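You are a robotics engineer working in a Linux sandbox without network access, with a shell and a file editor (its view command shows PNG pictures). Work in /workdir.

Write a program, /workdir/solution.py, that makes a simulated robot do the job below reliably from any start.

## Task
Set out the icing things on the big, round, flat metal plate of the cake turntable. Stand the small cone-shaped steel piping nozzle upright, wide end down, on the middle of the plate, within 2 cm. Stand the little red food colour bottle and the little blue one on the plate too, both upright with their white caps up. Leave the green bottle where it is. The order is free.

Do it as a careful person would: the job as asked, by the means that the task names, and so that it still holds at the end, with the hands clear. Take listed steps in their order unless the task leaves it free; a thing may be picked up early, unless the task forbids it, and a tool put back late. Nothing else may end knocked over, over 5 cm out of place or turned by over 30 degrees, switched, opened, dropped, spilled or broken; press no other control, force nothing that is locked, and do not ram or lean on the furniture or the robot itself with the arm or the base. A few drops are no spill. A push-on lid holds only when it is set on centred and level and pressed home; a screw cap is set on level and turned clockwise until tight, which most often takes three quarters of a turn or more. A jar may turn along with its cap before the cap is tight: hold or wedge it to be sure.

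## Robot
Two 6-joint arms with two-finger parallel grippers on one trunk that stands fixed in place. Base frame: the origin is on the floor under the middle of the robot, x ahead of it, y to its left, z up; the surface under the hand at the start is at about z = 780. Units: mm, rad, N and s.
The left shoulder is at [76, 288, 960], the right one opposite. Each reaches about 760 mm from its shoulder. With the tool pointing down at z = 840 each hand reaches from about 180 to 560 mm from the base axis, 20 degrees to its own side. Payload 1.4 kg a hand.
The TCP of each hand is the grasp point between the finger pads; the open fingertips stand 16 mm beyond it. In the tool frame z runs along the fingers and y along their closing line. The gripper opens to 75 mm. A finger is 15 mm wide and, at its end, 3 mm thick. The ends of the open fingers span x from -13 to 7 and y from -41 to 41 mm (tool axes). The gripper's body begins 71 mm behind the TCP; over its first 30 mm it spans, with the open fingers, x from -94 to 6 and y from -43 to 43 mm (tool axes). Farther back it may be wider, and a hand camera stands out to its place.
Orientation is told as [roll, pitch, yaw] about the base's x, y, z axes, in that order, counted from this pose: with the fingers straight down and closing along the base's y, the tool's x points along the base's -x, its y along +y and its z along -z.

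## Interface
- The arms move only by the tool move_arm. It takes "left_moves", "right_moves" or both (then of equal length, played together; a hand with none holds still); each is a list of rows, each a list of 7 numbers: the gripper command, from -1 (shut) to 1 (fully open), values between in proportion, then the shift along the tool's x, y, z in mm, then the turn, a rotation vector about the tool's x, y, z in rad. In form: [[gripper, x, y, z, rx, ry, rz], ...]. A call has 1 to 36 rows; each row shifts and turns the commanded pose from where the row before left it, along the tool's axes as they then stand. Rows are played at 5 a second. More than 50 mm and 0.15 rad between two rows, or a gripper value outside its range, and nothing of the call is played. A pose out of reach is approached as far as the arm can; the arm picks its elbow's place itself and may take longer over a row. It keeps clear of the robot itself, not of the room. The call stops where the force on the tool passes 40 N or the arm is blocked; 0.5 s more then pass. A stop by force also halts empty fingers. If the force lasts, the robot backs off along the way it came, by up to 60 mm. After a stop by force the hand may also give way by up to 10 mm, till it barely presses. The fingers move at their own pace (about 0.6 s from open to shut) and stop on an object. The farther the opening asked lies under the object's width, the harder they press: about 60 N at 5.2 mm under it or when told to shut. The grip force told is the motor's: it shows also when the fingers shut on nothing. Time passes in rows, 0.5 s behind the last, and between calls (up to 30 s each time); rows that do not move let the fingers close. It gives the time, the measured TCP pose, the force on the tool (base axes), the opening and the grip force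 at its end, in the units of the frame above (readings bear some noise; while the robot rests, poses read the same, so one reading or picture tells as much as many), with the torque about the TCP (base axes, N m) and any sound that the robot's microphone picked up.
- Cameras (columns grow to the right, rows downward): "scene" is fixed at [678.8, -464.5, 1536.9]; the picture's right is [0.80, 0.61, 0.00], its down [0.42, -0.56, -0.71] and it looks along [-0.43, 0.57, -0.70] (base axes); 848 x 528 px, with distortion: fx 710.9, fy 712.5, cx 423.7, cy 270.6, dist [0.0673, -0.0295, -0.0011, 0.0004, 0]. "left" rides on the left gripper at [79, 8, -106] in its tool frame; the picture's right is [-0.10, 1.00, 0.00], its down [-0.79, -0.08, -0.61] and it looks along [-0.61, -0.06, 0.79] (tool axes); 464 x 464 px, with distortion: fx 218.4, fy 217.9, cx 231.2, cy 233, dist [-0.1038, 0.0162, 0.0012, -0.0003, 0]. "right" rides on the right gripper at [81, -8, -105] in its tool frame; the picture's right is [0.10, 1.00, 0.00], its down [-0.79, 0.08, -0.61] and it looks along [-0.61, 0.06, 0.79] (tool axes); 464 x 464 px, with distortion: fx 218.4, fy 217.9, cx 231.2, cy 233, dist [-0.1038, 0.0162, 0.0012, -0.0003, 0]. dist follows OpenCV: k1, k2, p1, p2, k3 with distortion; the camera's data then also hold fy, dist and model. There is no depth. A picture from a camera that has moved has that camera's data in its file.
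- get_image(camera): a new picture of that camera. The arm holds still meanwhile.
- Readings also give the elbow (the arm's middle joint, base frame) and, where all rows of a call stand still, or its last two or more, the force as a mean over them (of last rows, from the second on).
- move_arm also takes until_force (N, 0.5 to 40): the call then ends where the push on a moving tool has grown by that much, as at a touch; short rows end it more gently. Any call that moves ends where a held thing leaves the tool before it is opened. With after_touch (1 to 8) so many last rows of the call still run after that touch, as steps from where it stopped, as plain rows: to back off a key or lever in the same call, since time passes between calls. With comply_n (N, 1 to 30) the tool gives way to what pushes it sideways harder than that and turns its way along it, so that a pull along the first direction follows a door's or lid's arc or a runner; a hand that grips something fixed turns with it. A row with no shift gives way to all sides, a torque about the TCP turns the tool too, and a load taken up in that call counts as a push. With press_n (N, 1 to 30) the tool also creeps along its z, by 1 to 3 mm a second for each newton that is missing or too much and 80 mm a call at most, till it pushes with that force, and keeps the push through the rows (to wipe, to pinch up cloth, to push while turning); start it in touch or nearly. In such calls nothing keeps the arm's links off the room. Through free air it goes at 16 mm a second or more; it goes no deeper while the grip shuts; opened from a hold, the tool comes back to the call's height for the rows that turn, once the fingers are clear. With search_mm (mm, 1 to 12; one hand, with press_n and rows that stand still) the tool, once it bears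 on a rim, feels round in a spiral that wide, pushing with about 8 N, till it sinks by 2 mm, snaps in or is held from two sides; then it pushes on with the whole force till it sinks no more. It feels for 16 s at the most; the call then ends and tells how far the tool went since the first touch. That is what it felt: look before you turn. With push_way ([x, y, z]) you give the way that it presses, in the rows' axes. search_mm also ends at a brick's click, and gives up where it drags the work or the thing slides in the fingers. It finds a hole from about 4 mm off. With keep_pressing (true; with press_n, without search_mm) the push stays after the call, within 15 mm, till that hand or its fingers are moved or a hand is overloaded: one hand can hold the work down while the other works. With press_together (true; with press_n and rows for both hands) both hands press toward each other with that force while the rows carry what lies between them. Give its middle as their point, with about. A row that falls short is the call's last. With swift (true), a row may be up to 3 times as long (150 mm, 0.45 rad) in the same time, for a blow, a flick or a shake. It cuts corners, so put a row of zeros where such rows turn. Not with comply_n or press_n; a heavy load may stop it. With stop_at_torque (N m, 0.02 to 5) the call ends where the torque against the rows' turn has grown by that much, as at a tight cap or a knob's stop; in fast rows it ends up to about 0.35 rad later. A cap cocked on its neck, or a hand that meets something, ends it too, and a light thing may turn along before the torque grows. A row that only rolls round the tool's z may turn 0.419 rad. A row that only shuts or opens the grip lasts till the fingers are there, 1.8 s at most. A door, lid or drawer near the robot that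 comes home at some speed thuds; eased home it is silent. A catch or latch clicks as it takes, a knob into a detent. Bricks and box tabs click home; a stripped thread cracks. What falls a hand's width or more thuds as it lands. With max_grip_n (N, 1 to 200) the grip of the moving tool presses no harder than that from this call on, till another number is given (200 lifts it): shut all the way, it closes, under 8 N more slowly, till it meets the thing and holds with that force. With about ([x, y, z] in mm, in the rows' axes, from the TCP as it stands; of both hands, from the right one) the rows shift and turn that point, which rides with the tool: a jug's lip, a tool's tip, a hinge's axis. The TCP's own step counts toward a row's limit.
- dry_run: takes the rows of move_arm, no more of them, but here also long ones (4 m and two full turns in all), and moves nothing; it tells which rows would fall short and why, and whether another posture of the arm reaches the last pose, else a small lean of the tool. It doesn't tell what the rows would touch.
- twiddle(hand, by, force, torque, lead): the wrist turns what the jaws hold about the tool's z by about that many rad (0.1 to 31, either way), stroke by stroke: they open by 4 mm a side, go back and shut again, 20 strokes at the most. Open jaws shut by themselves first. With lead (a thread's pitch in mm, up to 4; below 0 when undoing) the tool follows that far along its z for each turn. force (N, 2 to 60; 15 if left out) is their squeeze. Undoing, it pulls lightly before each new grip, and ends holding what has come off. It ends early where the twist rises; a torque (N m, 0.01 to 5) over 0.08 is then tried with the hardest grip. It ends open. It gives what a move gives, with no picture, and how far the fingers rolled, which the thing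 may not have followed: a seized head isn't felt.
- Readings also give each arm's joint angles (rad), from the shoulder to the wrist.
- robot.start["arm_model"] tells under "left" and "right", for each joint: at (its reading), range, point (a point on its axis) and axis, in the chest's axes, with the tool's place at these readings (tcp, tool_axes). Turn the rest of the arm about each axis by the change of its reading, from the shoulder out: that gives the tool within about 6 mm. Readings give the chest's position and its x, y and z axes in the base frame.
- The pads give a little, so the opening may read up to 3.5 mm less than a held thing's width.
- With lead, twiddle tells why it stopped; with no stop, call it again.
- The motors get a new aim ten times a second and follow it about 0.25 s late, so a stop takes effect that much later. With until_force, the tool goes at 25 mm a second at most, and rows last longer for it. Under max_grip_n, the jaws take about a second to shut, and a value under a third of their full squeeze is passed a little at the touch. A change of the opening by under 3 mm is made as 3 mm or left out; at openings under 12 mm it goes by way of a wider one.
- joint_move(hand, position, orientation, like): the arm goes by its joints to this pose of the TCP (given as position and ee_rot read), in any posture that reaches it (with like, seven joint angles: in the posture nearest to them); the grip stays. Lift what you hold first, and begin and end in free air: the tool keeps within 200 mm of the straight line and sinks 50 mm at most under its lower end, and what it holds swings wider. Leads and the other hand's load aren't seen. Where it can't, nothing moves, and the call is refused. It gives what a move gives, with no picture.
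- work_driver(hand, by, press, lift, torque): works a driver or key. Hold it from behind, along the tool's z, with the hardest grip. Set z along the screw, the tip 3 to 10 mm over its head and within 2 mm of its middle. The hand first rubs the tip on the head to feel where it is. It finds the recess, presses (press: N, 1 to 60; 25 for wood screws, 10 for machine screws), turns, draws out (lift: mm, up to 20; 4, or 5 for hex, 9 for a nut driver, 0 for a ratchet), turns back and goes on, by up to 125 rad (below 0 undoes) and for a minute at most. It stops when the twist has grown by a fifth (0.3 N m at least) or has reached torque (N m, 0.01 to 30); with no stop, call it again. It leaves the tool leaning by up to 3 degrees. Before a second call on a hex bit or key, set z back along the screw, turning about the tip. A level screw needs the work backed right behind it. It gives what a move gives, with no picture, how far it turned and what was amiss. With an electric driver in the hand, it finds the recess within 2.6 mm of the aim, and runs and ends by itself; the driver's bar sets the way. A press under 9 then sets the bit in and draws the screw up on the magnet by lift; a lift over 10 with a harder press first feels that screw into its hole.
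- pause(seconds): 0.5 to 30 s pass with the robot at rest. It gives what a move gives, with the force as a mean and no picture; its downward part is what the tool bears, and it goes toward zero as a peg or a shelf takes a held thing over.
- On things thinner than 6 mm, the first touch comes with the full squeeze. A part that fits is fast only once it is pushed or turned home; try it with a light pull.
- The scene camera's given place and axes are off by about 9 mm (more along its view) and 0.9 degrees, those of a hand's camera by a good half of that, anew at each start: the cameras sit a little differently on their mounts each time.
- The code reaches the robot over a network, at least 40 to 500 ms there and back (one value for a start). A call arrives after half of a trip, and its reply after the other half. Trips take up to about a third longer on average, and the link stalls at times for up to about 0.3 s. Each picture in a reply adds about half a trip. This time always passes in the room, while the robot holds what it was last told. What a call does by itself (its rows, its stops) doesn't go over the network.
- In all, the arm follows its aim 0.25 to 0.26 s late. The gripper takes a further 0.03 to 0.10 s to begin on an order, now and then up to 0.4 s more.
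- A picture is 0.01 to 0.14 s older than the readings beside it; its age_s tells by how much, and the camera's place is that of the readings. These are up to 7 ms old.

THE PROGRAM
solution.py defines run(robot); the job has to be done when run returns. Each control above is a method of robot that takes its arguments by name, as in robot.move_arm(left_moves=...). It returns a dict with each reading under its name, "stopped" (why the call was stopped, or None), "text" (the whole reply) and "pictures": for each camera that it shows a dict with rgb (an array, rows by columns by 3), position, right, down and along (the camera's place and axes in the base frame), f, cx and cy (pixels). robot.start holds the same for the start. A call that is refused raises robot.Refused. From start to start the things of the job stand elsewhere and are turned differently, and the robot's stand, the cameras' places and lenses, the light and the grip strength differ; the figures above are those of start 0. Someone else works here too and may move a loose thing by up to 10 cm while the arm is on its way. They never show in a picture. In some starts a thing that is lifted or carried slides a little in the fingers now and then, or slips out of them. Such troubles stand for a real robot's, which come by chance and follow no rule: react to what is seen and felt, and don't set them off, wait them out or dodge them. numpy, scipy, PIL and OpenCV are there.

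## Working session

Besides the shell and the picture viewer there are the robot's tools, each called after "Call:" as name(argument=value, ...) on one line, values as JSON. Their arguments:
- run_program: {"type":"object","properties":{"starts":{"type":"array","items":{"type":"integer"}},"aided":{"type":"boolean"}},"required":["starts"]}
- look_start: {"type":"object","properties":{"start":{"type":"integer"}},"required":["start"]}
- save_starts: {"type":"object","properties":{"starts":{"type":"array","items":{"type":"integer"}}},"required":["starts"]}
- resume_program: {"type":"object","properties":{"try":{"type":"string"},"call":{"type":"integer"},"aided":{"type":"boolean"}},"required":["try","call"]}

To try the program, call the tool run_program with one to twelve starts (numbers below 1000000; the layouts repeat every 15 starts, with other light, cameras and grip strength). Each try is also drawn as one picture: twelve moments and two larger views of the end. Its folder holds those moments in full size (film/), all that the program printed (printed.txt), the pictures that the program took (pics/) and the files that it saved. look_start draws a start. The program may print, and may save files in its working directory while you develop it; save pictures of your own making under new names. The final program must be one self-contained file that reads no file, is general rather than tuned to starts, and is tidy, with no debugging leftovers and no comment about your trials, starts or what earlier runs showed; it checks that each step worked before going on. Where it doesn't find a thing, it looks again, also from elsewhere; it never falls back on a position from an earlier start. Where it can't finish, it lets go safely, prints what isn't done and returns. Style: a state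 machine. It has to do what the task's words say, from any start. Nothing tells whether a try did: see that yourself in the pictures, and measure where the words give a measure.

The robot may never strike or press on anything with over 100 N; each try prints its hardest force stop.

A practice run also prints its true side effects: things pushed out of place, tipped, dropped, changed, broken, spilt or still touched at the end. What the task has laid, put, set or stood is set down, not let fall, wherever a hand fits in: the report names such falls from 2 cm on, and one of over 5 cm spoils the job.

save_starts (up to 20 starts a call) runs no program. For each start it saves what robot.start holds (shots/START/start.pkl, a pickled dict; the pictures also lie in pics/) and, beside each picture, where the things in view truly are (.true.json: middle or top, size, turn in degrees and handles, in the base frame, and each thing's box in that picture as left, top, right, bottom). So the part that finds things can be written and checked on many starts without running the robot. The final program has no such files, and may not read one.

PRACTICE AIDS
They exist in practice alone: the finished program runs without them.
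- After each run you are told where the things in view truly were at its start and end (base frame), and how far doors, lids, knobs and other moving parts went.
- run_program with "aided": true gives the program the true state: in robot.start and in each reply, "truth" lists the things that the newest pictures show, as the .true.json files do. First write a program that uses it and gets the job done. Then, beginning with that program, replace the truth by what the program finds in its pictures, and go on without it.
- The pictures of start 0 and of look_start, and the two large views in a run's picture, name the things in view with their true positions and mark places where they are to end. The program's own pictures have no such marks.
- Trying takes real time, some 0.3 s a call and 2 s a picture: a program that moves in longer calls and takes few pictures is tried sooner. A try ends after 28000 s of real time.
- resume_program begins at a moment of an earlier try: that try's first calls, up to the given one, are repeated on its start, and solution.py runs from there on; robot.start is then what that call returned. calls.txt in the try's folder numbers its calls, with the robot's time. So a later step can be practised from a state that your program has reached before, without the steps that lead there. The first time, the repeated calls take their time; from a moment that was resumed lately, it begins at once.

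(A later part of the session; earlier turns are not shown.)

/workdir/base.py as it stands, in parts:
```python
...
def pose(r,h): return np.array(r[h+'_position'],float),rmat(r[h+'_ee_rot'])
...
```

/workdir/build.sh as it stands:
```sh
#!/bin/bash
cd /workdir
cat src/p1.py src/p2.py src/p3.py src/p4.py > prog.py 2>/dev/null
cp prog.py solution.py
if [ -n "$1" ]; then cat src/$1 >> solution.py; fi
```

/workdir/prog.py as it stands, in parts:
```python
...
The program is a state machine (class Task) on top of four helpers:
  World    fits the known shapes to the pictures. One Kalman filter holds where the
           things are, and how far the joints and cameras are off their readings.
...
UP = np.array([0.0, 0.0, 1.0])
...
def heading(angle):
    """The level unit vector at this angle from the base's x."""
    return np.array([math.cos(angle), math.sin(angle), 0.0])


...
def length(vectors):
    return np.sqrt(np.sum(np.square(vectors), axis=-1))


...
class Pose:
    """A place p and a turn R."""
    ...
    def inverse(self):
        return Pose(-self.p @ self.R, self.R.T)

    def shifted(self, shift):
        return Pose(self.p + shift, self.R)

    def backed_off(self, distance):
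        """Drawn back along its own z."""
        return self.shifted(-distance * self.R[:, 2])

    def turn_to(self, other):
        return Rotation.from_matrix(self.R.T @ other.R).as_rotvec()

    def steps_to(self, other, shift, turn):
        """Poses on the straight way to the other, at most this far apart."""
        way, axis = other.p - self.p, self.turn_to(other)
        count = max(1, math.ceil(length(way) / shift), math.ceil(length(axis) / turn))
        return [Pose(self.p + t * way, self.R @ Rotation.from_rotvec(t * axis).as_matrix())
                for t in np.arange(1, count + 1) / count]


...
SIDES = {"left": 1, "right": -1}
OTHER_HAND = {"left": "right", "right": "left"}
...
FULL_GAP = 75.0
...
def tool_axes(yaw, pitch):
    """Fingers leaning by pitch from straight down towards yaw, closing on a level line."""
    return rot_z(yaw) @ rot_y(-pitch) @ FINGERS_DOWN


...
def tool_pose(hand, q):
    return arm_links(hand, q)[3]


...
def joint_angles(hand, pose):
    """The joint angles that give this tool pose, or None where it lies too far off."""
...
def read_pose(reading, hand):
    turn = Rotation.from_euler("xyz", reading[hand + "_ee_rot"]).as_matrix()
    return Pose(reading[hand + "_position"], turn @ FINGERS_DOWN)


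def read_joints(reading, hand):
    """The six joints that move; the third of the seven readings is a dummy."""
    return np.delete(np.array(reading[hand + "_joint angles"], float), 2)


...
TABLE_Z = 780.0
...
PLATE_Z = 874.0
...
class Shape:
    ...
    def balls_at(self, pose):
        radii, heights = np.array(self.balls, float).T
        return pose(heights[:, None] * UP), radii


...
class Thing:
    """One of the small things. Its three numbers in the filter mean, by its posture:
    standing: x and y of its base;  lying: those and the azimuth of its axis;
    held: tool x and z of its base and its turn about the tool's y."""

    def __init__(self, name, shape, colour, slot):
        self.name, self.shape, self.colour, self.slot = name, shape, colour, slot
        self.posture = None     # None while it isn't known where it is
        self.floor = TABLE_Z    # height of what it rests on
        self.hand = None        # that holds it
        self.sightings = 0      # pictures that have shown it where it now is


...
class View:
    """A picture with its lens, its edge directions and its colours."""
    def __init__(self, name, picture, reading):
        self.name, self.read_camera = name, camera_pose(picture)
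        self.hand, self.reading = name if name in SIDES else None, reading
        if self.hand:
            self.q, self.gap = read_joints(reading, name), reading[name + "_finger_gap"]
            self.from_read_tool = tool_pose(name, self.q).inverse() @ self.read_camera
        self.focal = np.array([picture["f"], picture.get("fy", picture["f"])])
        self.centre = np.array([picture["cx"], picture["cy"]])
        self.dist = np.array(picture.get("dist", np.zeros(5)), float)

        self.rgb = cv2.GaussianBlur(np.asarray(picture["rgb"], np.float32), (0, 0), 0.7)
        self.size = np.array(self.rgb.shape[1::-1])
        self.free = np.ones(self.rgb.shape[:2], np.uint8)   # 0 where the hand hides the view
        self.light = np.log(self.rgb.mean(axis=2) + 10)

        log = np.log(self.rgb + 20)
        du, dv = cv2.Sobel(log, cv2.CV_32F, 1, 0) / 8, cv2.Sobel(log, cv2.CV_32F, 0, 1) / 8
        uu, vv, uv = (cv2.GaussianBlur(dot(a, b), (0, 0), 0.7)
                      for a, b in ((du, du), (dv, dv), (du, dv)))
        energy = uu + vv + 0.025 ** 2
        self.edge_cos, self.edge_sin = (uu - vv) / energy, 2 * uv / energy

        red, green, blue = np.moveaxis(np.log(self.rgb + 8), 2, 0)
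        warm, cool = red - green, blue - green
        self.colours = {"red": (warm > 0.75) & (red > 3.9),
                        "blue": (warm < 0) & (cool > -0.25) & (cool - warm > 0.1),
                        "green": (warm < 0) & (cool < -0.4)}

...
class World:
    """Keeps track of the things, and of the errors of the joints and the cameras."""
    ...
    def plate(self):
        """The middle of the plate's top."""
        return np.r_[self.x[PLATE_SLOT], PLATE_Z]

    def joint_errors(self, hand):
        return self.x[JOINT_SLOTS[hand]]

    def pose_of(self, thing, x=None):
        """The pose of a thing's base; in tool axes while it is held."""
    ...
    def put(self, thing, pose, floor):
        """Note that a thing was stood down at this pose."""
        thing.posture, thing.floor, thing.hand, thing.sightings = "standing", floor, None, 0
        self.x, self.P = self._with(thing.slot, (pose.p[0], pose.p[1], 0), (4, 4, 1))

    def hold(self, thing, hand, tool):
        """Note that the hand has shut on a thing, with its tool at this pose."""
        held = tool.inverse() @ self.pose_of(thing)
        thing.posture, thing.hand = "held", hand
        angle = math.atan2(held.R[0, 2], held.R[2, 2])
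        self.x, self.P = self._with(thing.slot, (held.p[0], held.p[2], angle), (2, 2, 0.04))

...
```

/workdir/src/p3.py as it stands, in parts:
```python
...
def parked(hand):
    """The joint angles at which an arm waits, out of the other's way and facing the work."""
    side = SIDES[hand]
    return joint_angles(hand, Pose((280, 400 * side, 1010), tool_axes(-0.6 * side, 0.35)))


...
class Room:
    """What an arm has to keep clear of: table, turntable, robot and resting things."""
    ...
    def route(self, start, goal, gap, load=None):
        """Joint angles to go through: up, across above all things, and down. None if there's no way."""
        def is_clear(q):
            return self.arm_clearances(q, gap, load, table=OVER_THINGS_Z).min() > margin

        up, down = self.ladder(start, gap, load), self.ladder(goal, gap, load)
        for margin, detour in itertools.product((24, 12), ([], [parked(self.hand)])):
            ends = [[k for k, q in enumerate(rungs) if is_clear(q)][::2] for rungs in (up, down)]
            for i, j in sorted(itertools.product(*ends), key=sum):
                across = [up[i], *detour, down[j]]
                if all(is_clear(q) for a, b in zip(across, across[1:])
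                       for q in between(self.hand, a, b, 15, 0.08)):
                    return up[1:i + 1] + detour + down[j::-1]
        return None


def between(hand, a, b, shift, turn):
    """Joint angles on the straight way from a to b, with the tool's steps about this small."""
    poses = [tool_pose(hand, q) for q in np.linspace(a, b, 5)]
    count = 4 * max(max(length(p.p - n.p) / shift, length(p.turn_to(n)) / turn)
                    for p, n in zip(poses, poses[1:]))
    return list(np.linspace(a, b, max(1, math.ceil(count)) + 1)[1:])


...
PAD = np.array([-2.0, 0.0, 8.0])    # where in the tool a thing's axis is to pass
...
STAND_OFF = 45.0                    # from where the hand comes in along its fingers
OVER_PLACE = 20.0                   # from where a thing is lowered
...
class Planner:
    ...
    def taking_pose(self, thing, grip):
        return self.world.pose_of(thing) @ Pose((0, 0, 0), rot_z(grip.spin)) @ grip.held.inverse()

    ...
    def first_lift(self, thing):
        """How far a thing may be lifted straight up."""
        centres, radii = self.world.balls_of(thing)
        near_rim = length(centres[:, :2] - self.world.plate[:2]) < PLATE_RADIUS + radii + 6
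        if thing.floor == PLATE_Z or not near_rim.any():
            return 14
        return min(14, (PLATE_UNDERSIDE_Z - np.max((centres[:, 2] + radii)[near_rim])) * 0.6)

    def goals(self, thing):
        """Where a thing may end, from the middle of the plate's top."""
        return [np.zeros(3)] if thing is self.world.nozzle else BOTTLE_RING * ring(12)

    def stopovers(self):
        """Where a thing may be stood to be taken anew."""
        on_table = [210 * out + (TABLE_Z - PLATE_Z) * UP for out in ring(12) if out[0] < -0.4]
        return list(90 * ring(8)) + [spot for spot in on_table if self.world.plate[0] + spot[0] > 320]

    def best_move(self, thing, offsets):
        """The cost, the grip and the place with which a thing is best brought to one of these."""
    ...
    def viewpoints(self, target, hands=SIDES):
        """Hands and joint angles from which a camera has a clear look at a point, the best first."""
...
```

```bash
cd /workdir && python3 - <<'E'
p=open('src/p3.py').read()
p=p.replace('''        """Joint angles to go through: up, across above all things, and down. None if there's no way."""''','''        """Two lists of joint angles to go through: up and across above all things, then down."""''')
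p=p.replace("return up[1:i + 1] + detour + down[j::-1]","return up[1:i] + across, down[:j][::-1]")
open('src/p3.py','w').write(p)
E
cat > src/p4.py <<'E'

# ---------------------------------------------------------------- moving

GRIP_FORCE = 20


class Blocked(Exception):
    """An arm didn't get where it was sent."""


class Arms:
    """Moves the arms to true poses, making up for the joints' errors and their lag."""

    def __init__(self, robot, world):
        self.robot, self.world, self.reading = robot, world, robot.start
        self.aims = {hand: read_joints(robot.start, hand) for hand in SIDES}
        self.openings = dict.fromkeys(SIDES, FULL_GAP)

    def joints(self, hand):
        return read_joints(self.reading, hand) + self.world.joint_errors(hand)

    def tool(self, hand):
        return tool_pose(hand, self.joints(hand))

    def gap(self, hand):
        return self.reading[hand + "_finger_gap"]

    def look(self, camera):
        """Take a picture, and tell which things it showed."""
        picture = self.robot.get_image(camera=camera)["pictures"][camera]
        return self.world.update(View(camera, picture, self.reading))

    def _play(self, hand, aims, **options):
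        """Aim the arm at these joint angles, one a row. Tells why it stopped, if it did."""
        fingers = 2 * self.openings[hand] / FULL_GAP - 1
        for first in range(0, len(aims), 36):
            part = aims[first:first + 36]
            poses = [tool_pose(hand, q) for q in [self.aims[hand], *part]]
            rows = [[fingers, *map(float, (b.p - a.p) @ a.R), *map(float, a.turn_to(b))]
                    for a, b in zip(poses, poses[1:])]
            self.reading = self.robot.move_arm(**{hand + "_moves": rows}, **options)
            if self.reading["stopped"]:
                self.aims[hand] = read_joints(self.reading, hand)
                return self.reading["stopped"]
            self.aims[hand] = part[-1]
        return None

    def set_fingers(self, hand, opening):
        self.openings[hand] = opening
        self._play(hand, [self.aims[hand]] * 2, max_grip_n=GRIP_FORCE)

    def follow(self, hand, vias, step=28):
        """Go through these joint angles."""
        aims = [self.aims[hand]]
        for q in vias:
            aims += between(hand, aims[-1], q - self.world.joint_errors(hand), step, 0.1)
        stopped = self._play(hand, aims[1:])
        if stopped or vias and length(self.tool(hand).p - tool_pose(hand, vias[-1]).p) > 25:
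            raise Blocked(stopped or "the arm fell short")

    def slide(self, hand, pose, step=10, **options):
        """Go straight to a pose, aiming as far past it as the arm now lags."""
        lag = self.aims[hand] - self.joints(hand)
        path = [joint_angles(hand, p) for p in self.tool(hand).steps_to(pose, step, 0.06)]
        if any(q is None for q in path):
            raise Blocked("out of reach")
        return self._play(hand, [q + lag for q in path], **options)

    def settle(self, hand, pose, tolerance=1.5):
        """Go straight to a pose, and correct until the tool is there."""
        for _ in range(6):
            tool = self.tool(hand)
            if length(tool.p - pose.p) < tolerance and length(tool.turn_to(pose)) < 0.025:
                return
            stopped = self.slide(hand, pose)
            if stopped:
                raise Blocked(stopped)
        if length(self.tool(hand).p - pose.p) > 3 * tolerance + 2:
            raise Blocked("the arm fell short")


# ---------------------------------------------------------------- the job

class State(Enum):
    SURVEY = auto()
    CHOOSE = auto()
    APPROACH = auto()
    ALIGN = auto()
    GRASP = auto()
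    CARRY = auto()
    SET_DOWN = auto()
    RELEASE = auto()
    CHECK = auto()
    RECOVER = auto()
    FINISH = auto()
    DONE = auto()


class Task:
    """Each state is a method of the same name that returns the next state."""

    def __init__(self, robot):
        self.robot, self.world = robot, World(robot.start)
        self.arms, self.planner = Arms(robot, self.world), Planner(self.world)
        self.wanted = [self.world.nozzle, self.world.red, self.world.blue]
        self.thing = self.grip = self.place = None
        self.searches = 0

    def run(self):
        for camera in ("scene", *SIDES):
            self.world.update(View(camera, self.robot.start["pictures"][camera], self.robot.start))
        state = State.SURVEY
        for step in itertools.count():
            if state is State.DONE:
                return
            if step > 70:
                state = State.FINISH
            try:
                state = getattr(self, state.name.lower())()
            except (Blocked, self.robot.Refused) as trouble:
                print(f"{state.name}: {trouble}")
                state = State.DONE if state is State.FINISH else State.RECOVER

    # ---- helpers

    def in_place(self, thing):
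        if thing.posture != "standing" or thing.floor != PLATE_Z:
            return False
        off_centre = length(self.world.pose_of(thing).p - self.world.plate)
        return off_centre < 10 if thing is self.world.nozzle else 35 < off_centre < 80

    def load(self, hand):
        if self.thing and self.thing.hand == hand:
            return self.thing.shape.balls_at(self.world.pose_of(self.thing))
        return None

    def route(self, hand, goal):
        gap = max(self.arms.gap(hand), self.arms.openings[hand])
        route = goal is not None and Room(self.world, hand).route(
            self.arms.joints(hand), goal, gap, self.load(hand))
        if not route:
            raise Blocked("no clear way")
        return route

    def travel(self, hand, goal):
        across, down = self.route(hand, goal)
        self.arms.follow(hand, across + down)

    def park(self, hand):
        if length(self.arms.joints(hand) - parked(hand)) > 0.2:
            self.travel(hand, parked(hand))

    def inspect(self, target):
        """Look at a point from near by."""
        for hand, q in self.planner.viewpoints(target)[:5]:
            self.park(OTHER_HAND[hand])
            try:
                self.travel(hand, q)
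            except Blocked:
                continue
            return self.arms.look(hand)
        return set()

    def is_held(self):
        return abs(self.arms.gap(self.grip.hand) - self.grip.width) < 6.5

    # ---- states

    def survey(self):
        world = self.world
        doubtful = [thing for thing in self.wanted if thing.sightings < 2]
        if not doubtful or self.searches > 16:
            return State.CHOOSE
        self.searches += 1
        glimpsed = [thing for thing in doubtful if thing.posture]
        if glimpsed and self.searches % 3:
            target = world.pose_of(glimpsed[0])(20 * UP)
        else:
            angle = (2.9, -2.2, -1.2, 2.2, -0.4)[self.searches % 5]
            target = world.plate + 190 * heading(angle) + (TABLE_Z + 20 - PLATE_Z) * UP
        self.inspect(target)
        return State.SURVEY

    def choose(self):
        todo = [thing for thing in self.wanted if not self.in_place(thing)]
        if not todo:
            return State.CHECK
        for relay in (False, True):
            for thing in todo:
                if thing.posture:
                    offsets = self.planner.stopovers() if relay else self.planner.goals(thing)
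                    _, self.grip, self.place = self.planner.best_move(thing, offsets)
                    if self.grip:
                        self.thing = thing
                        return State.APPROACH
        return State.FINISH

    def has_moved(self, planned, limit):
        return (self.thing.posture is None
                or length(self.planner.taking_pose(self.thing, self.grip).p - planned.p) > limit)

    def approach(self):
        hand, planned = self.grip.hand, self.planner.taking_pose(self.thing, self.grip)
        self.park(OTHER_HAND[hand])
        across, _ = self.route(hand, joint_angles(hand, planned.backed_off(STAND_OFF)))
        self.arms.follow(hand, across)
        self.arms.look(hand)
        if self.has_moved(planned, 15):
            return State.SURVEY
        self.arms.openings[hand] = self.grip.opening
        self.travel(hand, joint_angles(hand, self.planner.taking_pose(self.thing, self.grip).backed_off(STAND_OFF)))
        return State.ALIGN

    def align(self):
        hand = self.grip.hand
        for way, tolerance in ((STAND_OFF, 3), (18, 2), (0, 1.2), (0, 1.2), (0, 1.2)):
            planned = self.planner.taking_pose(self.thing, self.grip)
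            self.arms.settle(hand, planned.backed_off(way), tolerance)
            self.arms.look(hand)
            if self.has_moved(planned, 10):
                self.arms.settle(hand, planned.backed_off(STAND_OFF), 4)
                return State.SURVEY
            if way == 0 and length(self.planner.taking_pose(self.thing, self.grip).p - self.arms.tool(hand).p) < 2.5:
                break
        return State.GRASP

    def grasp(self):
        hand, thing = self.grip.hand, self.thing
        self.arms.set_fingers(hand, 0)
        if not self.is_held():
            print(f"missed the {thing.name}")
            return State.RECOVER
        lift = self.planner.first_lift(thing)
        self.world.hold(thing, hand, self.arms.tool(hand))
        self.arms.settle(hand, self.arms.tool(hand).shifted(lift * UP), min(3, lift / 2))
        return State.CARRY

    def setting_pose(self):
        return self.planner.setting_pose(self.place, self.world.pose_of(self.thing))

    def carry(self):
        hand = self.grip.hand
        self.arms.look(hand)
        across, _ = self.route(hand, joint_angles(hand, self.setting_pose().shifted(OVER_PLACE * UP)))
        self.arms.follow(hand, across, step=20)
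        if not self.is_held():
            return State.RECOVER
        self.arms.look(hand)
        return State.SET_DOWN

    def set_down(self):
        hand = self.grip.hand
        self.arms.settle(hand, self.setting_pose().shifted(OVER_PLACE * UP), 2.5)
        self.arms.look(hand)
        self.arms.settle(hand, self.setting_pose().shifted(7 * UP), 1.5)
        self.arms.look(hand)
        if not self.is_held():
            return State.RECOVER
        self.arms.slide(hand, self.setting_pose().shifted(-8 * UP), step=1.5, until_force=4)
        return State.RELEASE

    def release(self):
        hand, thing = self.grip.hand, self.thing
        tool = self.arms.tool(hand)
        self.world.put(thing, tool @ self.world.pose_of(thing), PLATE_Z + self.place.offset[2])
        self.arms.set_fingers(hand, self.grip.opening)
        self.arms.look(hand)
        self.arms.settle(hand, tool.backed_off(STAND_OFF), 4)
        self.arms.look(hand)
        return State.SURVEY

    def check(self):
        for hand in SIDES:
            self.park(hand)
        self.arms.look("scene")
        return State.FINISH if all(map(self.in_place, self.wanted)) else State.SURVEY

    def recover(self):
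        return State.FINISH

    def finish(self):
        for hand in SIDES:
            self.park(hand)
        for thing in self.wanted:
            if not self.in_place(thing):
                print(f"not done: the {thing.name} doesn't stand in its place")
        return State.DONE


def run(robot):
    Task(robot).run()
E
cat > src/devlog.py <<'E'

# ======== DEV WRAPPER (not part of the final program)
_run = run
def run(robot):
    import pickle, time, traceback
    np.set_printoptions(suppress=True, linewidth=200, precision=1)
    LOG = [('start', None, robot.start)]
    F = open('dev.txt', 'w')
    def say(*a): print(*a, file=F, flush=True)
    class R:
        Refused = robot.Refused; start = robot.start
        def __getattr__(self, n):
            def call(**k):
                r = getattr(robot, n)(**k); LOG.append((n, k, r)); i = len(LOG) - 1
                if n == 'move_arm':
                    h = 'left' if 'left_moves' in k else 'right'; rows = k[h + '_moves']
                    say(f"  #{i} t{r['clock']:.0f} {h[0]} rows{len(rows)} g{rows[0][0]:.2f} {({a: b for a, b in k.items() if 'moves' not in a}) or ''} pos{np.array(r[h+'_position'])} F{np.array(r[h+'_force'])} gap{r[h+'_finger_gap']} gf{r[h+'_gripper_force']}", ('STOP ' + str(r['stopped'])) if r['stopped'] else '', ('SOUND ' + str(r['sound'])) if r.get('sound') else '')
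                return r
            return call
    t = Task(R()); w = t.world
    def truth_of(th):
        T = LOG[-1][2].get('truth') or []
        T = [x for x in T if x['name'] == ('piping nozzle' if not th.colour else 'food colour bottle')]
        if not T or not th.posture: return ''
        P = w.pose_of(th)
        if th.posture == 'held': P = t.arms.tool(th.hand) @ P
        c = P(th.shape.height / 2 * UP); b = min(T, key=lambda x: length(c - x['centre']))
        return f" err{c - b['centre']} tilt{b.get('tilt')}" if length(c - b['centre']) < 60 else ' err?'
    up = w.update; acc = w._accept; sc = []
    def accept(fit): sc.append(round(float(fit.score), 2)); acc(fit)
    w._accept = accept
    def update(view):
        sc.clear(); t0 = time.time(); seen = up(view)
        T = [x for x in (LOG[-1][2].get('truth') or []) if x['name'] == 'cake turntable plate']
        say(f"  #{len(LOG)-1} LOOK {view.name} {time.time()-t0:.1f}s {sc} plate{w.plate[:2]}" + (f" err{w.plate[:2]-T[0]['centre'][:2]}" if T else ''), *[f"| {th.name[:3]}{'+' if th in seen else '-'}{th.sightings} {th.posture and th.posture[:2]} " + (f"{w.x[th.slot]*(1,1,57.3)}" if th.posture else '') + (truth_of(th) if th in seen else '') for th in w.things if th in seen or not th.posture or th is t.thing])
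        LOG.append(('world', (w.x.copy(), w.P.copy(), [(th.posture, th.floor, th.hand, th.sightings) for th in w.things], {h: a.copy() for h, a in t.arms.aims.items()}), None)); WS.append((len(LOG) - 2, LOG.pop()))
        return seen
    WS = []
    w.update = update
    play = t.arms._play; AIMS = []
    def _play(hand, aims, **o):
        a0 = t.arms.aims[hand].copy(); q0 = read_joints(t.arms.reading, hand); s = play(hand, aims, **o)
        AIMS.append((len(LOG) - 1, hand, a0, q0, np.array(aims), read_joints(t.arms.reading, hand), s)); return s
    t.arms._play = _play
    seq = []
    for s in State:
        n = s.name.lower()
        if hasattr(t, n):
            def f(fn=getattr(t, n), n=n):
                say(n.upper(), t.thing.name if t.thing else ''); seq.append(n[:3]); r = fn()
                if n == 'choose' and t.grip:
                    g = t.grip; R_ = g.held.R
                    say(f"  plan {t.thing.name} {g.hand} h{g.held.inverse()(PAD)[2]:.0f} op{g.opening} pitch {(math.atan2(R_[0,2],R_[2,2])+2*math.pi)%(2*math.pi)-math.pi:.2f} spin {np.degrees(g.spin):.0f} -> {t.place.offset} yaw {np.degrees(t.place.yaw):.0f}")
                return r
            setattr(t, n, f)
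    t0 = time.time()
    try: t.run()
    except Exception: say(traceback.format_exc()); print(traceback.format_exc()[-600:])
    print('states', len(seq), 'calls', len(LOG), 'pics', len(WS), 'real', round(time.time() - t0))
    pickle.dump(dict(log=LOG, worlds=WS, aims=AIMS), open('log.pkl', 'wb'))
E
./build.sh devlog.py; python3 -c "import solution"
```

```text
(no output)
```

Call:
run_program(starts=[3], aided=true)

```text
start 3: the program ran to its end; ended at 57 s after 34 calls; force stops 0; side effects: piping nozzle is still touched; piping nozzle does not stay where it was left; picture: runs/005_start3/film.png
truly, at the start (base frame, mm): piping nozzle middle [452.0, -61.0, 801.0], turned -49.0 degrees; cake turntable plate top top [597.0, 100.0, 874.0], turned 90.0 degrees; food colour bottle middle [343.0, -1.0, 817.0], turned 108.0 degrees; food colour bottle middle [546.0, -125.0, 817.0], turned -7.0 degrees; cake turntable plate middle [597.0, 100.0, 868.0], turned to -0.0 degrees (shut 0.0, open 360.0); cake turntable middle [597.0, 100.0, 820.0], turned -90.0 degrees; oil dish middle [420.0, -460.0, 798.0], turned 90.0 degrees
truly, at the end (base frame, mm): piping nozzle middle [502.0, -112.0, 814.0], turned -46.0 degrees; cake turntable plate top top [597.0, 100.0, 874.0], turned 90.0 degrees; food colour bottle middle [343.0, -1.0, 817.0], turned 108.0 degrees; food colour bottle middle [546.0, -125.0, 817.0], turned -7.0 degrees; cake turntable middle [597.0, 100.0, 820.0], turned -90.0 degrees; cake turntable plate middle [597.0, 100.0, 868.0], turned to -0.0 degrees (shut 0.0, open 360.0); oil dish middle [420.0, -460.0, 798.0], turned 90.0 degrees; food colour bottle middle [777.0, -140.0, 817.0], turned 90.0 degrees;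 pastry brush middle [800.0, -300.0, 785.0], turned 90.0 degrees; small baking tin middle [640.0, -460.0, 787.0], turned 90.0 degrees; chocolate sauce bottle middle [897.0, -50.0, 859.0], turned 90.0 degrees; lid middle [897.0, -50.0, 950.0], turned 90.0 degrees
truly, parts that move: cake turntable plate turns from 0 (shut) to 360 (open) degrees: -0 at the start, -0 to -0 on the way, -0 at the end; dumpling wrapper press lever turns from 0 (shut) to 100 (open) degrees: 100 at the start, 100 to 100 on the way, 100 at the end
  ~~~~~~~~~~~~~~~~~^^^^^^^^^^^^^^^^^^^^^^^^^^^^^^^^^^^^^
  File "solution.py", line 1385, in update
    sc.clear(); t0 = time.time(); seen = up(view)
                                         ~~^^^^^^
  File "solution.py", line 659, in update
    seen = {thing for thing in self.things if self._track(view, thing)}
                                              ~~~~~~~~~~~^^^^^^^^^^^^^
  File "solution.py", line 713, in _track
    fit = fits[fits[1].score > fits[0].score + 0.05]
          ~~~~^^^^^^^^^^^^^^^^^^^^^^^^^^^^^^^^^^^^^^
TypeError: list indices must be integers or slices, not numpy.bool

states 12 calls 35 pics 11 real 136
```

```bash
cd /workdir && cat runs/005_start3/dev.txt | head -70; wc -l prog.py; python3 - <<'E'
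import pickle
L=pickle.load(open('runs/005_start3/log.pkl','rb'))['log']
print(L[-2][2]['text']); print(L[-2][2].keys())
E
```

```text
  #0 LOOK scene 0.9s [0.85, 0.65, 0.51, 0.74] plate[598.2 104.4] err[1.2 4.4] | red+1 st [340.5   7.    0. ] err[-2.5  8.   0. ] tilt0 | blu+1 st [ 543.5 -121.1    0. ] err[-2.5  3.9  0. ] tilt0 | gre-0 None  | pip+1 st [451.1 -55.    0. ] err[-0.9  6.   0.5] tilt0
  #0 LOOK left 0.4s [0.92, 0.9, 0.87] plate[598.2 102.7] err[1.2 2.7] | red+2 st [341.9   4.    0. ] err[-1.1  5.   0. ] tilt0 | gre-0 None 
  #0 LOOK right 0.1s [0.97, 0.7, 0.78, 0.71] plate[597.9 103. ] err[0.9 3. ] | red+3 st [342.1   3.9   0. ] err[-0.9  4.9  0. ] tilt0 | blu+2 st [ 545.3 -122.7    0. ] err[-0.7  2.3  0. ] tilt0 | gre-0 None  | pip+2 st [452.1 -57.3   0. ] err[0.1 3.7 0.5] tilt0
SURVEY 
CHOOSE 
  plan piping nozzle left h28 op46 pitch 0.60 spin 306 -> [0. 0. 0.] yaw 336
APPROACH piping nozzle
  #1 t6 r rows12 g1.00  pos[ 290.6 -404.3 1012.6] F[ 3.5 -0.5  3.3] gap75.1 gf0.0  
  #2 t10 l rows13 g1.00  pos[433.6 -31.2 892.1] F[-0.8  0.6  1.8] gap75.1 gf0.0  
  #3 LOOK left 0.6s [0.84, 0.87, 0.64, 0.85, 0.66] plate[601.  100.3] err[4.  0.3] | red+4 st [345.5   1.9   0. ] err[2.5 2.9 0. ] tilt0 | blu+3 st [ 547.  -125.7    0. ] err[ 1.  -0.7  0. ] tilt0 | gre-0 None  | pip+1 st [490.8 -98.1   0. ] err[-3.2  4.9  0.5] tilt0
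SURVEY piping nozzle
  #4 t16 l rows23 g1.00  pos[ 282.9  400.  1012.3] F[3.6 0.8 0.6] gap75.1 gf0.0  
  #5 t19 r rows12 g1.00  pos[ 341.5 -165.3  916.6] F[ 0.9 -2.1  0.7] gap75.1 gf0.1  
  #6 LOOK right 0.4s [0.86, 0.7, 0.92, 0.87] plate[600.5  99.3] err[ 3.5 -0.7] | red+5 st [344.1   2.4   0. ] err[1.1 3.4 0. ] tilt0 | blu+4 st [ 545.1 -126.3    0. ] err[-0.9 -1.3  0. ] tilt0 | gre-0 None  | pip-0 None 
SURVEY piping nozzle
  #7 t22 r rows8 g1.00  pos[ 519.3 -137.5  924.7] F[-2.  -0.5 -0.2] gap75.1 gf0.0  
  #8 LOOK right 0.5s [0.76, 0.76, 0.87, 0.9, 0.63] plate[599.6  97.8] err[ 2.6 -2.2] | blu+5 st [ 543.6 -127.5    0. ] err[-2.4 -2.5  0. ] tilt0 | gre+1 st [ 776.5 -147.4    0. ] err[-0.5 -7.4  0. ] tilt0 | pip+1 st [ 503.6 -114.4    0. ] err[-1.4  0.6  0.5] tilt0
SURVEY piping nozzle
  #9 t27 r rows17 g1.00  pos[ 295.6 -406.6 1015.1] F[2.1 0.4 0.6] gap75.1 gf0.1  
  #10 t30 l rows11 g1.00  pos[407.9 247.7 919.7] F[-3.7  1.7  0.3] gap75.1 gf0.1  
  #11 LOOK left 0.1s [0.93, 0.76, 0.85, 0.58] plate[600.1  96.9] err[ 3.1 -3.1] | blu+6 st [ 544.2 -128.4    0. ] err[-1.8 -3.4  0. ] tilt0 | pip+2 st [ 504.  -115.4    0. ] err[-1.  -0.4  0.5] tilt0
SURVEY piping nozzle
CHOOSE piping nozzle
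  plan piping nozzle left h28 op46 pitch 0.60 spin 342 -> [0. 0. 0.] yaw 336
APPROACH piping nozzle
  #12 t36 l rows16 g1.00  pos[ 472.5 -110.   925.1] F[-10.2  12.1  -3.2] gap75.1 gf0.1  
  #13 LOOK left 0.1s [0.79, 0.81, 0.87, 0.55] plate[600.9  96. ] err[ 3.9 -4. ] | blu+7 st [ 545.  -129.3    0. ] err[-1.  -4.3  0. ] tilt0 | gre+2 st [ 777.2 -149.3    0. ] err[ 0.2 -9.3  0. ] tilt0 | pip+3 st [ 504.7 -116.4    0. ] err[-0.3 -1.4  0.5] tilt0
  #14 t38 l rows6 g0.23  pos[ 474.9 -108.3  849.8] F[ 10.1 -11.2   1.2] gap46.1 gf0.0  
ALIGN piping nozzle
  #15 t39 l rows1 g0.23  pos[ 476.7 -106.4  846.6] F[ 5.6 -7.2 -0.2] gap46.1 gf0.0  
  #16 t40 l rows1 g0.23  pos[ 477.5 -106.7  849.6] F[-4.9  3.8 -1.4] gap46.1 gf0.0  
  #17 LOOK left 0.1s [0.85, 0.83, 0.65] plate[600.9  95.9] err[ 3.9 -4.1] | blu+8 st [ 545.1 -129.3    0. ] err[-0.9 -4.3  0. ] tilt0 | pip+4 st [ 504.8 -116.6    0. ] err[-0.2 -1.6  0.5] tilt0
  #18 t41 l rows3 g0.23  pos[ 498.5 -113.1  848.2] F[-11.4  12.   -0.8] gap46.1 gf0.0  
  #19 t42 l rows2 g0.23  pos[ 496.7 -111.3  836.5] F[ 3.6 -4.7  2.5] gap46.1 gf0.1  
  #20 t43 l rows1 g0.23  pos[ 494.3 -111.   829.8] F[-2.3  2.4  1.4] gap46.1 gf0.0  
  #21 t44 l rows1 g0.23  pos[ 494.1 -110.6  829.7] F[-6.   7.5 -0.6] gap46.1 gf0.2  
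  #22 t45 l rows1 g0.23  pos[ 494.3 -110.6  829.9] F[-1.7  2.3 -0.2] gap46.1 gf0.0  
  #23 t46 l rows1 g0.23  pos[ 493.7 -110.3  829.8] F[-4.3  4.4  0.5] gap46.1 gf0.1  
  #24 LOOK left 0.1s [0.9, 0.85, 0.66] plate[601.   95.9] err[ 4.  -4.1] | blu+9 st [ 545.2 -129.4    0. ] err[-0.8 -4.4  0. ] tilt0 | pip+5 st [ 504.8 -116.7    0. ] err[-0.2 -1.7  0.5] tilt0
  #25 t47 l rows2 g0.23  pos[ 500.1 -116.   818.6] F[-8.2  7.6  0.1] gap46.1 gf0.2  
  #26 t48 l rows1 g0.23  pos[ 504.4 -117.5  817.5] F[-12.6  12.5  -0.1] gap46.1 gf0.1  
  #27 t49 l rows1 g0.23  pos[ 500.5 -115.1  809.2] F[-7.9  8.8 -1. ] gap46.1 gf0.0  
  #28 t50 l rows1 g0.23  pos[ 502.6 -115.5  816.7] F[-4.5  4.6 -0.9] gap46.1 gf0.1  
  #29 LOOK left 0.1s [0.84, 0.91, 0.69] plate[600.9  96.1] err[ 3.9 -3.9] | blu+10 st [ 545.1 -129.3    0. ] err[-0.9 -4.3  0. ] tilt0 | pip+6 st [ 504.7 -116.6    0. ] err[-0.3 -1.6  0.5] tilt0
GRASP piping nozzle
  #30 t54 l rows2 g-1.00 {'max_grip_n': 20} pos[ 502.1 -115.2  816.2] F[-9.3 10.2  0.5] gap16.7 gf15.5  
  #31 t55 l rows2 g-1.00  pos[ 501.3 -113.4  823.8] F[ 10.9 -11.2  -0.6] gap16.7 gf15.9  
  #32 t56 l rows1 g-1.00  pos[ 502.7 -116.   834. ] F[-5.9  6.8 -1.1] gap16.7 gf16.1  
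  #33 t56 l rows1 g-1.00  pos[ 501.7 -116.3  830.2] F[ 10.2 -11.5  -0.8] gap16.7 gf15.4  
CARRY piping nozzle
Traceback (most recent call last):
  File "solution.py", line 1409, in run
    try: t.run()
         ~~~~~^^
  File "solution.py", line 1180, in run
    state = getattr(self, state.name.lower())()
  File "solution.py", line 1402, in f
    say(n.upper(), t.thing.name if t.thing else ''); seq.append(n[:3]); r = fn()
                                                                            ~~^^
  File "solution.py", line 1304, in carry
    self.arms.look(hand)
    ~~~~~~~~~~~~~~^^^^^^
  File "solution.py", line 1092, in look
    return self.world.update(View(camera, picture, self.reading))
           ~~~~~~~~~~~~~~~~~^^^^^^^^^^^^^^^^^^^^^^^^^^^^^^^^^^^^^
  File "solution.py", line 1385, in update
    sc.clear(); t0 = time.time(); seen = up(view)
                                         ~~^^^^^^
  File "solution.py", line 659, in update
    seen = {thing for thing in self.things if self._track(view, thing)}
1352 prog.py
clock: 56.5
left_position: [501.7, -116.3, 830.2]
left_ee_rot: [-0.04, -0.609, -0.218]
left_force: [10.2, -11.5, -0.8]
left_torque: [0.08, 0.09, -0.03]
left_finger_gap: 16.7
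left_gripper_force: 15.4
left_joint angles: [0.799, 1.164, 0.0, 0.684, 0.744, 1.855, 0.489]
left_elbow: [243.1, 112.0, 1064.1]
right_position: [294.8, -406.1, 1014.7]
right_ee_rot: [-0.087, -0.356, 0.717]
right_force: [1.7, 0.6, 0.7]
right_torque: [-0.06, 0.04, -0.06]
right_finger_gap: 75.1
right_gripper_force: 0.0
right_joint angles: [-0.463, -0.182, 0.0, 1.843, 1.257, 1.278, -1.133]
right_elbow: [35.1, -287.8, 1219.9]
left joints allow a turn about the tool's z of: [2.618, -1.571]
chest position: [0.1, -0.1, 960.2]
chest axes: [[1.0, 0.0, 0.0], [0.0, 1.0, 0.0], [0.0, 0.0, 1.0]]
dict_keys(['stopped', 'text', 'clock', 'left_position', 'left_ee_rot', 'left_force', 'left_torque', 'left_finger_gap', 'left_gripper_force', 'left_joint angles', 'left_elbow', 'right_position', 'right_ee_rot', 'right_force', 'right_torque', 'right_finger_gap', 'right_gripper_force', 'right_joint angles', 'right_elbow', "left joints allow a turn about the tool's z of", 'chest position', 'chest axes', 'truth', 'pictures'])
```

View /workdir/runs/005_start3/film.png

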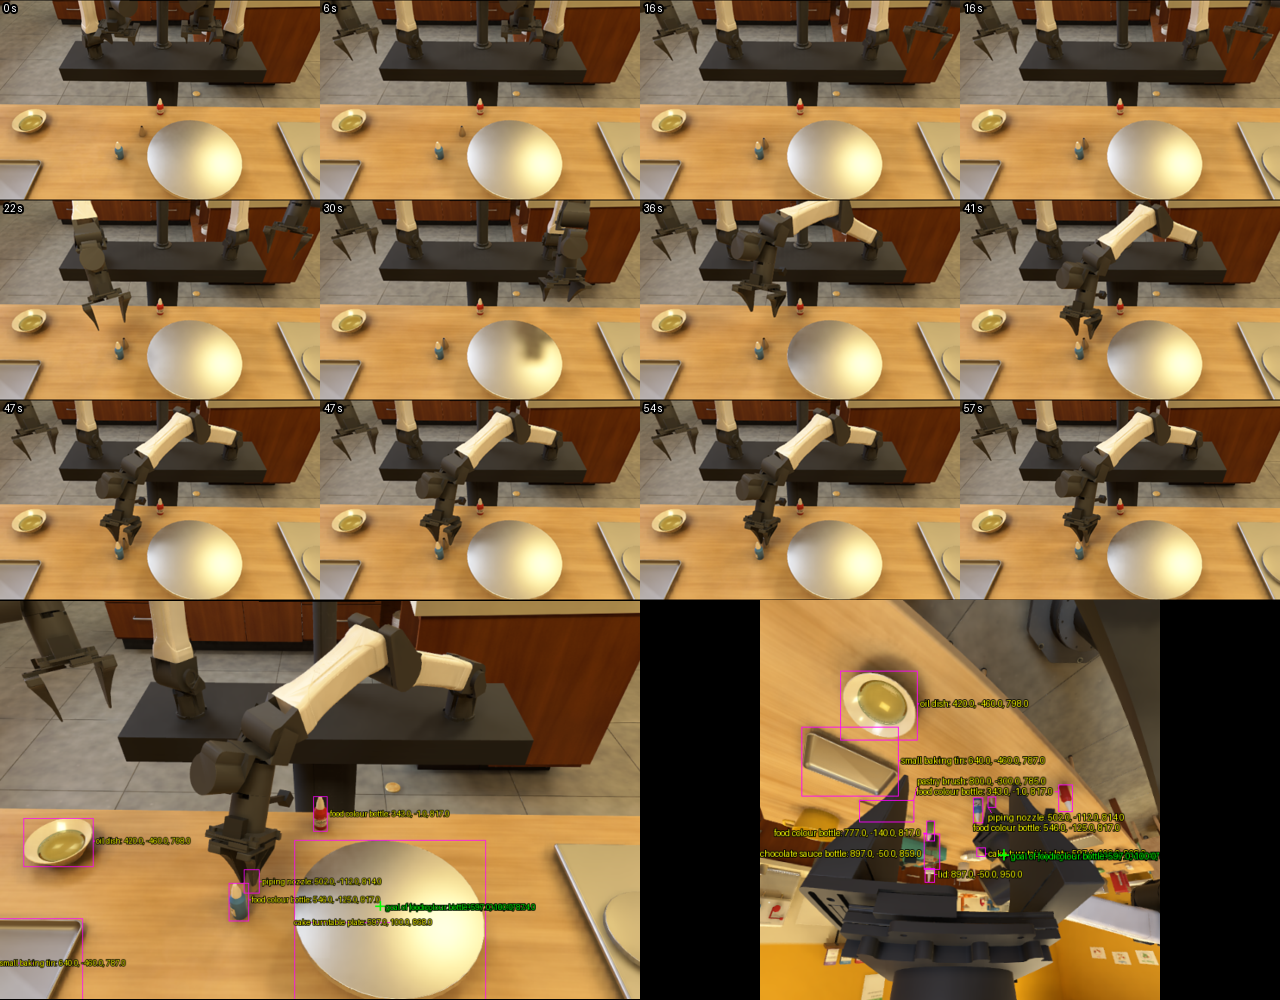

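```bash
cd /workdir && cat > t_aims.py <<'E'
import pickle,sys,numpy as np
np.set_printoptions(suppress=True,linewidth=200,precision=0)
for f in sys.argv[1:]:
  D=pickle.load(open(f+'/log.pkl','rb'))
  for i,h,a0,q0,aims,q1,s in D['aims']:
    if not len(aims): continue
    a=aims[-1]; prev=aims[-2] if len(aims)>1 else a0
    f5=lambda v:' '.join(f'{x*1000:5.0f}' for x in v)
    print(f'{i:3} {h[0]} n{len(aims):2} daim',f5(a-a0),'| dq',f5(q1-q0),'| lag',f5(a-q1),'| q',f5(q1/100),s or '')
E
python3 t_aims.py runs/005_start3
```

```text
  1 r n12 daim -1132  -251   314  -260  -296 -1792 | dq -1120  -244   304  -253  -282 -1779 | lag   -12    -7    10    -7   -14   -13 | q    -5    -2    18    13    13   -11 
  2 l n13 daim    58   530   -47 -1064  -116  -779 | dq    52   517   -44 -1058  -115  -778 | lag     6    13    -3    -6    -1    -1 | q     7     6    15     5    14    -1 
  4 l n23 daim -1174  -751   326   830  -168  -833 | dq -1164  -735   316   819  -159  -829 | lag    -4    -3     7     6   -10    -5 | q    -5    -2    18    13    13   -10 
  5 r n12 daim   948   -90   593 -1033   331  1086 | dq   930   -91   593 -1028   312  1061 | lag     8    -5     9   -11     6    12 | q     5    -3    24     2    16    -1 
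  7 r n 8 daim  -143   646  -698    38   -90  -105 | dq  -131   632  -677    12   -79   -90 | lag    -4    10   -12    15    -5    -4 | q     3     4    18     3    15    -2 
  9 r n17 daim  -792  -559   103   985  -232  -976 | dq  -794  -543    78   997  -230  -972 | lag    -2    -7    13     3    -7    -8 | q    -5    -2    18    13    13   -11 
 10 l n11 daim   629   305   104  -638   367  1200 | dq   624   296   105  -625   351  1188 | lag     2     6     4    -8     6     7 | q     2     1    19     7    16     2 
 12 l n16 daim   675   899 -1361   340   232   285 | dq   678   898 -1360   335   237   292 | lag    -1     8     3    -3     1    -0 | q     8    10     6    10    19     5 
 14 l n 6 daim    -9   -31   333  -318    -2    -4 | dq    -6   -20   334  -312     0     0 | lag    -4    -4     2    -9    -1    -4 | q     8    10     9     7    19     5 
 15 l n 1 daim    -4    -4     2    -9    -1    -4 | dq    -3    -1    19   -21    -2    -4 | lag    -4    -6   -15     4     1    -4 | q     8    10     9     7    19     5 
 16 l n 1 daim    -1    -3   -17    12     1    -0 | dq     0    -2    -9     7     2     0 | lag    -5    -7   -23     9     0    -4 | q     8    10     9     7    19     5 
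 18 l n 3 daim   -18    98  -115     6   -10   -14 | dq   -19    78  -131    14    -5   -17 | lag    -4    13    -7     1    -5    -2 | q     8    11     8     7    19     5 
 19 l n 2 daim     1    20    16    -8    -5     3 | dq    -2    14    14    -9    -5     2 | lag    -1    20    -4     3    -5    -1 | q     8    11     8     7    19     5 
 20 l n 1 daim     3     6     2     1    -0     1 | dq     3     9     5    -2     0     0 | lag    -1    17    -7     6    -6    -0 | q     8    11     8     7    19     5 
 21 l n 1 daim    -0    -3    -3     3    -0     1 | dq     0     2    -5     5     0     0 | lag    -1    12    -4     4    -6     0 | q     8    11     8     7    19     5 
 22 l n 1 daim    -0    -5     2    -2    -0     1 | dq    -1     0     0     0    -2     0 | lag    -0     8    -2     2    -4     1 | q     8    11     8     7    19     5 
 23 l n 1 daim     1    -5     2    -2     2     1 | dq     0     0     0     4     0     0 | lag     1     3     1    -4    -2     2 | q     8    11     8     7    19     5 
 25 l n 2 daim    -5    73   -87     5    -5    -6 | dq    -2    56   -61    -4    -4     0 | lag    -3    20   -25     6    -3    -5 | q     8    12     8     7    19     5 
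 26 l n 1 daim    -3    17   -26     9    -1    -6 | dq    -4    24   -42    11    -1    -9 | lag    -2    12    -8     4    -3    -2 | q     8    12     7     7    19     5 
 27 l n 1 daim     1    -7    16    -2    -0     3 | dq     2     0    28   -11     1     2 | lag    -3     5   -20    13    -4    -1 | q     8    12     7     7    19     5 
 28 l n 1 daim    -1    -7   -12     9    -1     1 | dq    -2     0   -30    25    -5    -2 | lag    -3    -2    -1    -3    -0     2 | q     8    12     7     7    19     5 
 30 l n 2 daim     0     0     0     0     0     0 | dq     0    -5    14    -7    -2     2 | lag    -3     3   -15     4     2    -0 | q     8    12     7     7    19     5 
 31 l n 2 daim     0    -8   -39    48     0     0 | dq    -1    -9   -17    30     2    -2 | lag    -2     3   -38    22    -0     2 | q     8    12     7     7    19     5 
 32 l n 1 daim     1     1   -22    18    -2     2 | dq     1     4   -42    31    -2     0 | lag    -2     0   -18     9    -0     4 | q     8    12     7     8    19     5 
 33 l n 1 daim     0    -3    20   -13     0     2 | dq     0    -4    19   -17     0     2 | lag    -2     1   -18    12    -0     4 | q     8    12     7     7    19     5 
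```

```bash
cd /workdir && sed -i 's/fit = fits\[fits\[1\].score > fits\[0\].score + 0.05\]/fit = fits[1] if fits[1].score > fits[0].score + 0.05 else fits[0]/' src/p2.py && cat > src/fric.py <<'E'

def run(robot):
    import pickle
    r=robot.start; aims={h:read_joints(r,h) for h in SIDES}; log=[]
    def play(paths,tag):
        nonlocal r
        mv={}
        for h,P in paths.items():
            ps=[tool_pose(h,q) for q in [aims[h],*P]]
            mv[h+'_moves']=[[1,*map(float,(b.p-a.p)@a.R),*map(float,a.turn_to(b))] for a,b in zip(ps,ps[1:])]; aims[h]=P[-1]
        r=robot.move_arm(**mv)
        log.append((tag,{h:(aims[h].copy(),read_joints(r,h),np.array(r[h+'_force'])) for h in SIDES},r['stopped']))
    def go(T,n,tag): play({h:list(np.linspace(aims[h],T[h],n+1)[1:]) for h in SIDES},tag)
    go({h:joint_angles(h,read_pose(r,h).shifted([0,0,max(0,990-r[h+'_position'][2])])) for h in SIDES},6,'up')
    base={'left':joint_angles('left',Pose((660,230,1000),tool_axes(-.1,.8))),'right':joint_angles('right',Pose((420,-250,960),tool_axes(.1,.5)))}
    go(base,25,'base')
    for k in range(2): go(base,3,'still')
    u=np.array([1,1,-1,1,1,1.])
    for v in list(range(4,41,4))+list(range(36,-41,-4))+list(range(-36,1,4)):
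        go({h:base[h]+u*v/1000 for h in SIDES},1,f'step{v}')
    for v,n in ((60,3),(0,3),(60,12),(0,12),(-60,3),(0,3),(-60,12),(0,12)):
        go({h:base[h]+u*v/1000 for h in SIDES},n,f'ramp{v}/{n}')
    for ax in range(3):
        for v in list(range(3,16,3))+list(range(12,-16,-3))+list(range(-12,1,3)):
            go({h:joint_angles(h,tool_pose(h,base[h]).shifted(np.eye(3)[ax]*v)) for h in SIDES},1,f'ax{ax} {v}')
    pickle.dump((base,log),open('log.pkl','wb'))
E
./build.sh fric.py
```

```text
(no output)
```

Call:
run_program(starts=[3,7], aided=true)

```text
start 3: the program crashed; ended at 66 s after 55 calls; force stops 0; side effects: none; picture: runs/006_start3/film.png
truly, at the start (base frame, mm): piping nozzle middle [452.0, -61.0, 801.0], turned -49.0 degrees; cake turntable plate top top [597.0, 100.0, 874.0], turned 90.0 degrees; food colour bottle middle [343.0, -1.0, 817.0], turned 108.0 degrees; food colour bottle middle [546.0, -125.0, 817.0], turned -7.0 degrees; cake turntable plate middle [597.0, 100.0, 868.0], turned to -0.0 degrees (shut 0.0, open 360.0); cake turntable middle [597.0, 100.0, 820.0], turned -90.0 degrees; oil dish middle [420.0, -460.0, 798.0], turned 90.0 degrees
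truly, at the end (base frame, mm): piping nozzle middle [452.0, -61.0, 801.0], turned -49.0 degrees; cake turntable plate top top [597.0, 100.0, 874.0], turned 90.0 degrees; food colour bottle middle [343.0, -1.0, 817.0], turned 108.0 degrees; food colour bottle middle [546.0, -125.0, 817.0], turned -7.0 degrees; cake turntable plate middle [597.0, 100.0, 868.0], turned to -0.0 degrees (shut 0.0, open 360.0); cake turntable middle [597.0, 100.0, 820.0], turned -90.0 degrees; oil dish middle [420.0, -460.0, 798.0], turned 90.0 degrees; dumpling wrapper press lever middle [691.0, 500.0, 948.0], turned to 100.0 degrees (shut 0.0, open 100.0); sponge cake middle [820.0, 450.0, 802.0]; small baking tin middle [640.0, -460.0, 787.0], turned 90.0 degrees; dumpling wrapper press middle [545.0, 500.0, 808.0], turned -90.0 degrees; block of tofu middle [970.0, 270.0, 804.0]; lid middle [897.0, -50.0, 950.0], turned 90.0 degrees; small plate middle [970.0, 270.0, 794.0], turned 90.0 degrees; food colour bottle middle [777.0, -140.0, 817.0], turned 90.0 degrees; chocolate sauce bottle middle [897.0, -50.0, 859.0], turned 90.0 degrees
truly, parts that move: cake turntable plate turns from 0 (shut) to 360 (open) degrees: -0 at the start, -0 to -0 on the way, -0 at the end; dumpling wrapper press lever turns from 0 (shut) to 100 (open) degrees: 100 at the start, 100 to 100 on the way, 100 at the end
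Traceback (most recent call last):
  File "solution.py", line 1377, in run
    go({h:joint_angles(h,tool_pose(h,base[h]).shifted(np.eye(3)[ax]*v)) for h in SIDES},1,f'ax{ax} {v}')
    ~~^^^^^^^^^^^^^^^^^^^^^^^^^^^^^^^^^^^^^^^^^^^^^^^^^^^^^^^^^^^^^^^^^^^^^^^^^^^^^^^^^^^^^^^^^^^^^^^^^^
  File "solution.py", line 1365, in go
    def go(T,n,tag): play({h:list(np.linspace(aims[h],T[h],n+1)[1:]) for h in SIDES},tag)
                                  ~~~~~~~~~~~^^^^^^^^^^^^^^^^^^
TypeError: unsupported operand type(s) for -: 'NoneType' and 'float'

start 7: the program crashed; ended at 68 s after 55 calls; force stops 0; side effects: none; picture: runs/006_start7/film.png
truly, at the start (base frame, mm): piping nozzle middle [375.0, 120.0, 801.0], turned 51.0 degrees; cake turntable plate top top [623.0, 100.0, 874.0], turned 90.0 degrees; food colour bottle middle [553.0, -43.0, 817.0], turned -110.0 degrees; food colour bottle middle [666.0, -76.0, 817.0], turned 76.0 degrees; dumpling wrapper press middle [595.0, 500.0, 808.0], turned -90.0 degrees
truly, at the end (base frame, mm): piping nozzle middle [375.0, 120.0, 801.0], turned 51.0 degrees; cake turntable plate top top [623.0, 100.0, 874.0], turned 90.0 degrees; food colour bottle middle [553.0, -43.0, 817.0], turned -110.0 degrees; food colour bottle middle [666.0, -76.0, 817.0], turned 76.0 degrees; cake turntable plate middle [623.0, 100.0, 868.0], turned to -0.0 degrees (shut 0.0, open 360.0); cake turntable middle [623.0, 100.0, 820.0], turned -90.0 degrees; oil dish middle [470.0, -460.0, 798.0], turned 90.0 degrees; dumpling wrapper press lever middle [741.0, 500.0, 948.0], turned to 100.0 degrees (shut 0.0, open 100.0); dumpling wrapper press middle [595.0, 500.0, 808.0], turned -90.0 degrees; sponge cake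 middle [870.0, 450.0, 802.0]; small baking tin middle [690.0, -460.0, 787.0], turned 90.0 degrees; lid middle [923.0, -50.0, 950.0], turned 90.0 degrees; table drawer eight middle [553.0, 40.0, 671.0], slid to 0.0 (shut 0.0, open 270.0); table drawer nine middle [553.0, 447.0, 671.0], slid to 0.0 (shut 0.0, open 270.0); chocolate sauce bottle middle [923.0, -50.0, 859.0], turned 90.0 degrees; food colour bottle middle [803.0, -140.0, 817.0], turned 90.0 degrees
truly, parts that move: cake turntable plate turns from 0 (shut) to 360 (open) degrees: -0 at the start, -0 to -0 on the way, -0 at the end; dumpling wrapper press lever turns from 0 (shut) to 100 (open) degrees: 100 at the start, 100 to 100 on the way, 100 at the end; table drawer seven slides from 0 (shut) to 270 (open) mm: 0 at the start, 0 to 0 on the way, 0 at the end; table drawer eight slides from 0 (shut) to 270 (open) mm: 0 at the start, 0 to 0 on the way, 0 at the end; table drawer nine slides from 0 (shut) to 270 (open) mm: 0 at the start, 0 to 0 on the way, 0 at the end
Traceback (most recent call last):
  File "solution.py", line 1377, in run
    go({h:joint_angles(h,tool_pose(h,base[h]).shifted(np.eye(3)[ax]*v)) for h in SIDES},1,f'ax{ax} {v}')
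    ~~^^^^^^^^^^^^^^^^^^^^^^^^^^^^^^^^^^^^^^^^^^^^^^^^^^^^^^^^^^^^^^^^^^^^^^^^^^^^^^^^^^^^^^^^^^^^^^^^^^
  File "solution.py", line 1365, in go
    def go(T,n,tag): play({h:list(np.linspace(aims[h],T[h],n+1)[1:]) for h in SIDES},tag)
                                  ~~~~~~~~~~~^^^^^^^^^^^^^^^^^^
TypeError: unsupported operand type(s) for -: 'NoneType' and 'float'
```

```bash
cd /workdir && sed -i 's/Pose((660,230,1000),tool_axes(-.1,.8))/Pose((640,200,930),tool_axes(-.1,.7))/' src/fric.py && ./build.sh fric.py && python3 -c "
from prog import *
print(joint_angles('left',Pose((640,200,930),tool_axes(-.1,.7))),joint_angles('left',Pose((655,200,945),tool_axes(-.1,.7))))"
```

```text
[0.18078991 0.83482112 0.95585964 0.6525212  1.62280947 0.06184734] [0.17570296 0.94532873 0.69526461 0.80241221 1.61953824 0.05794673]
```

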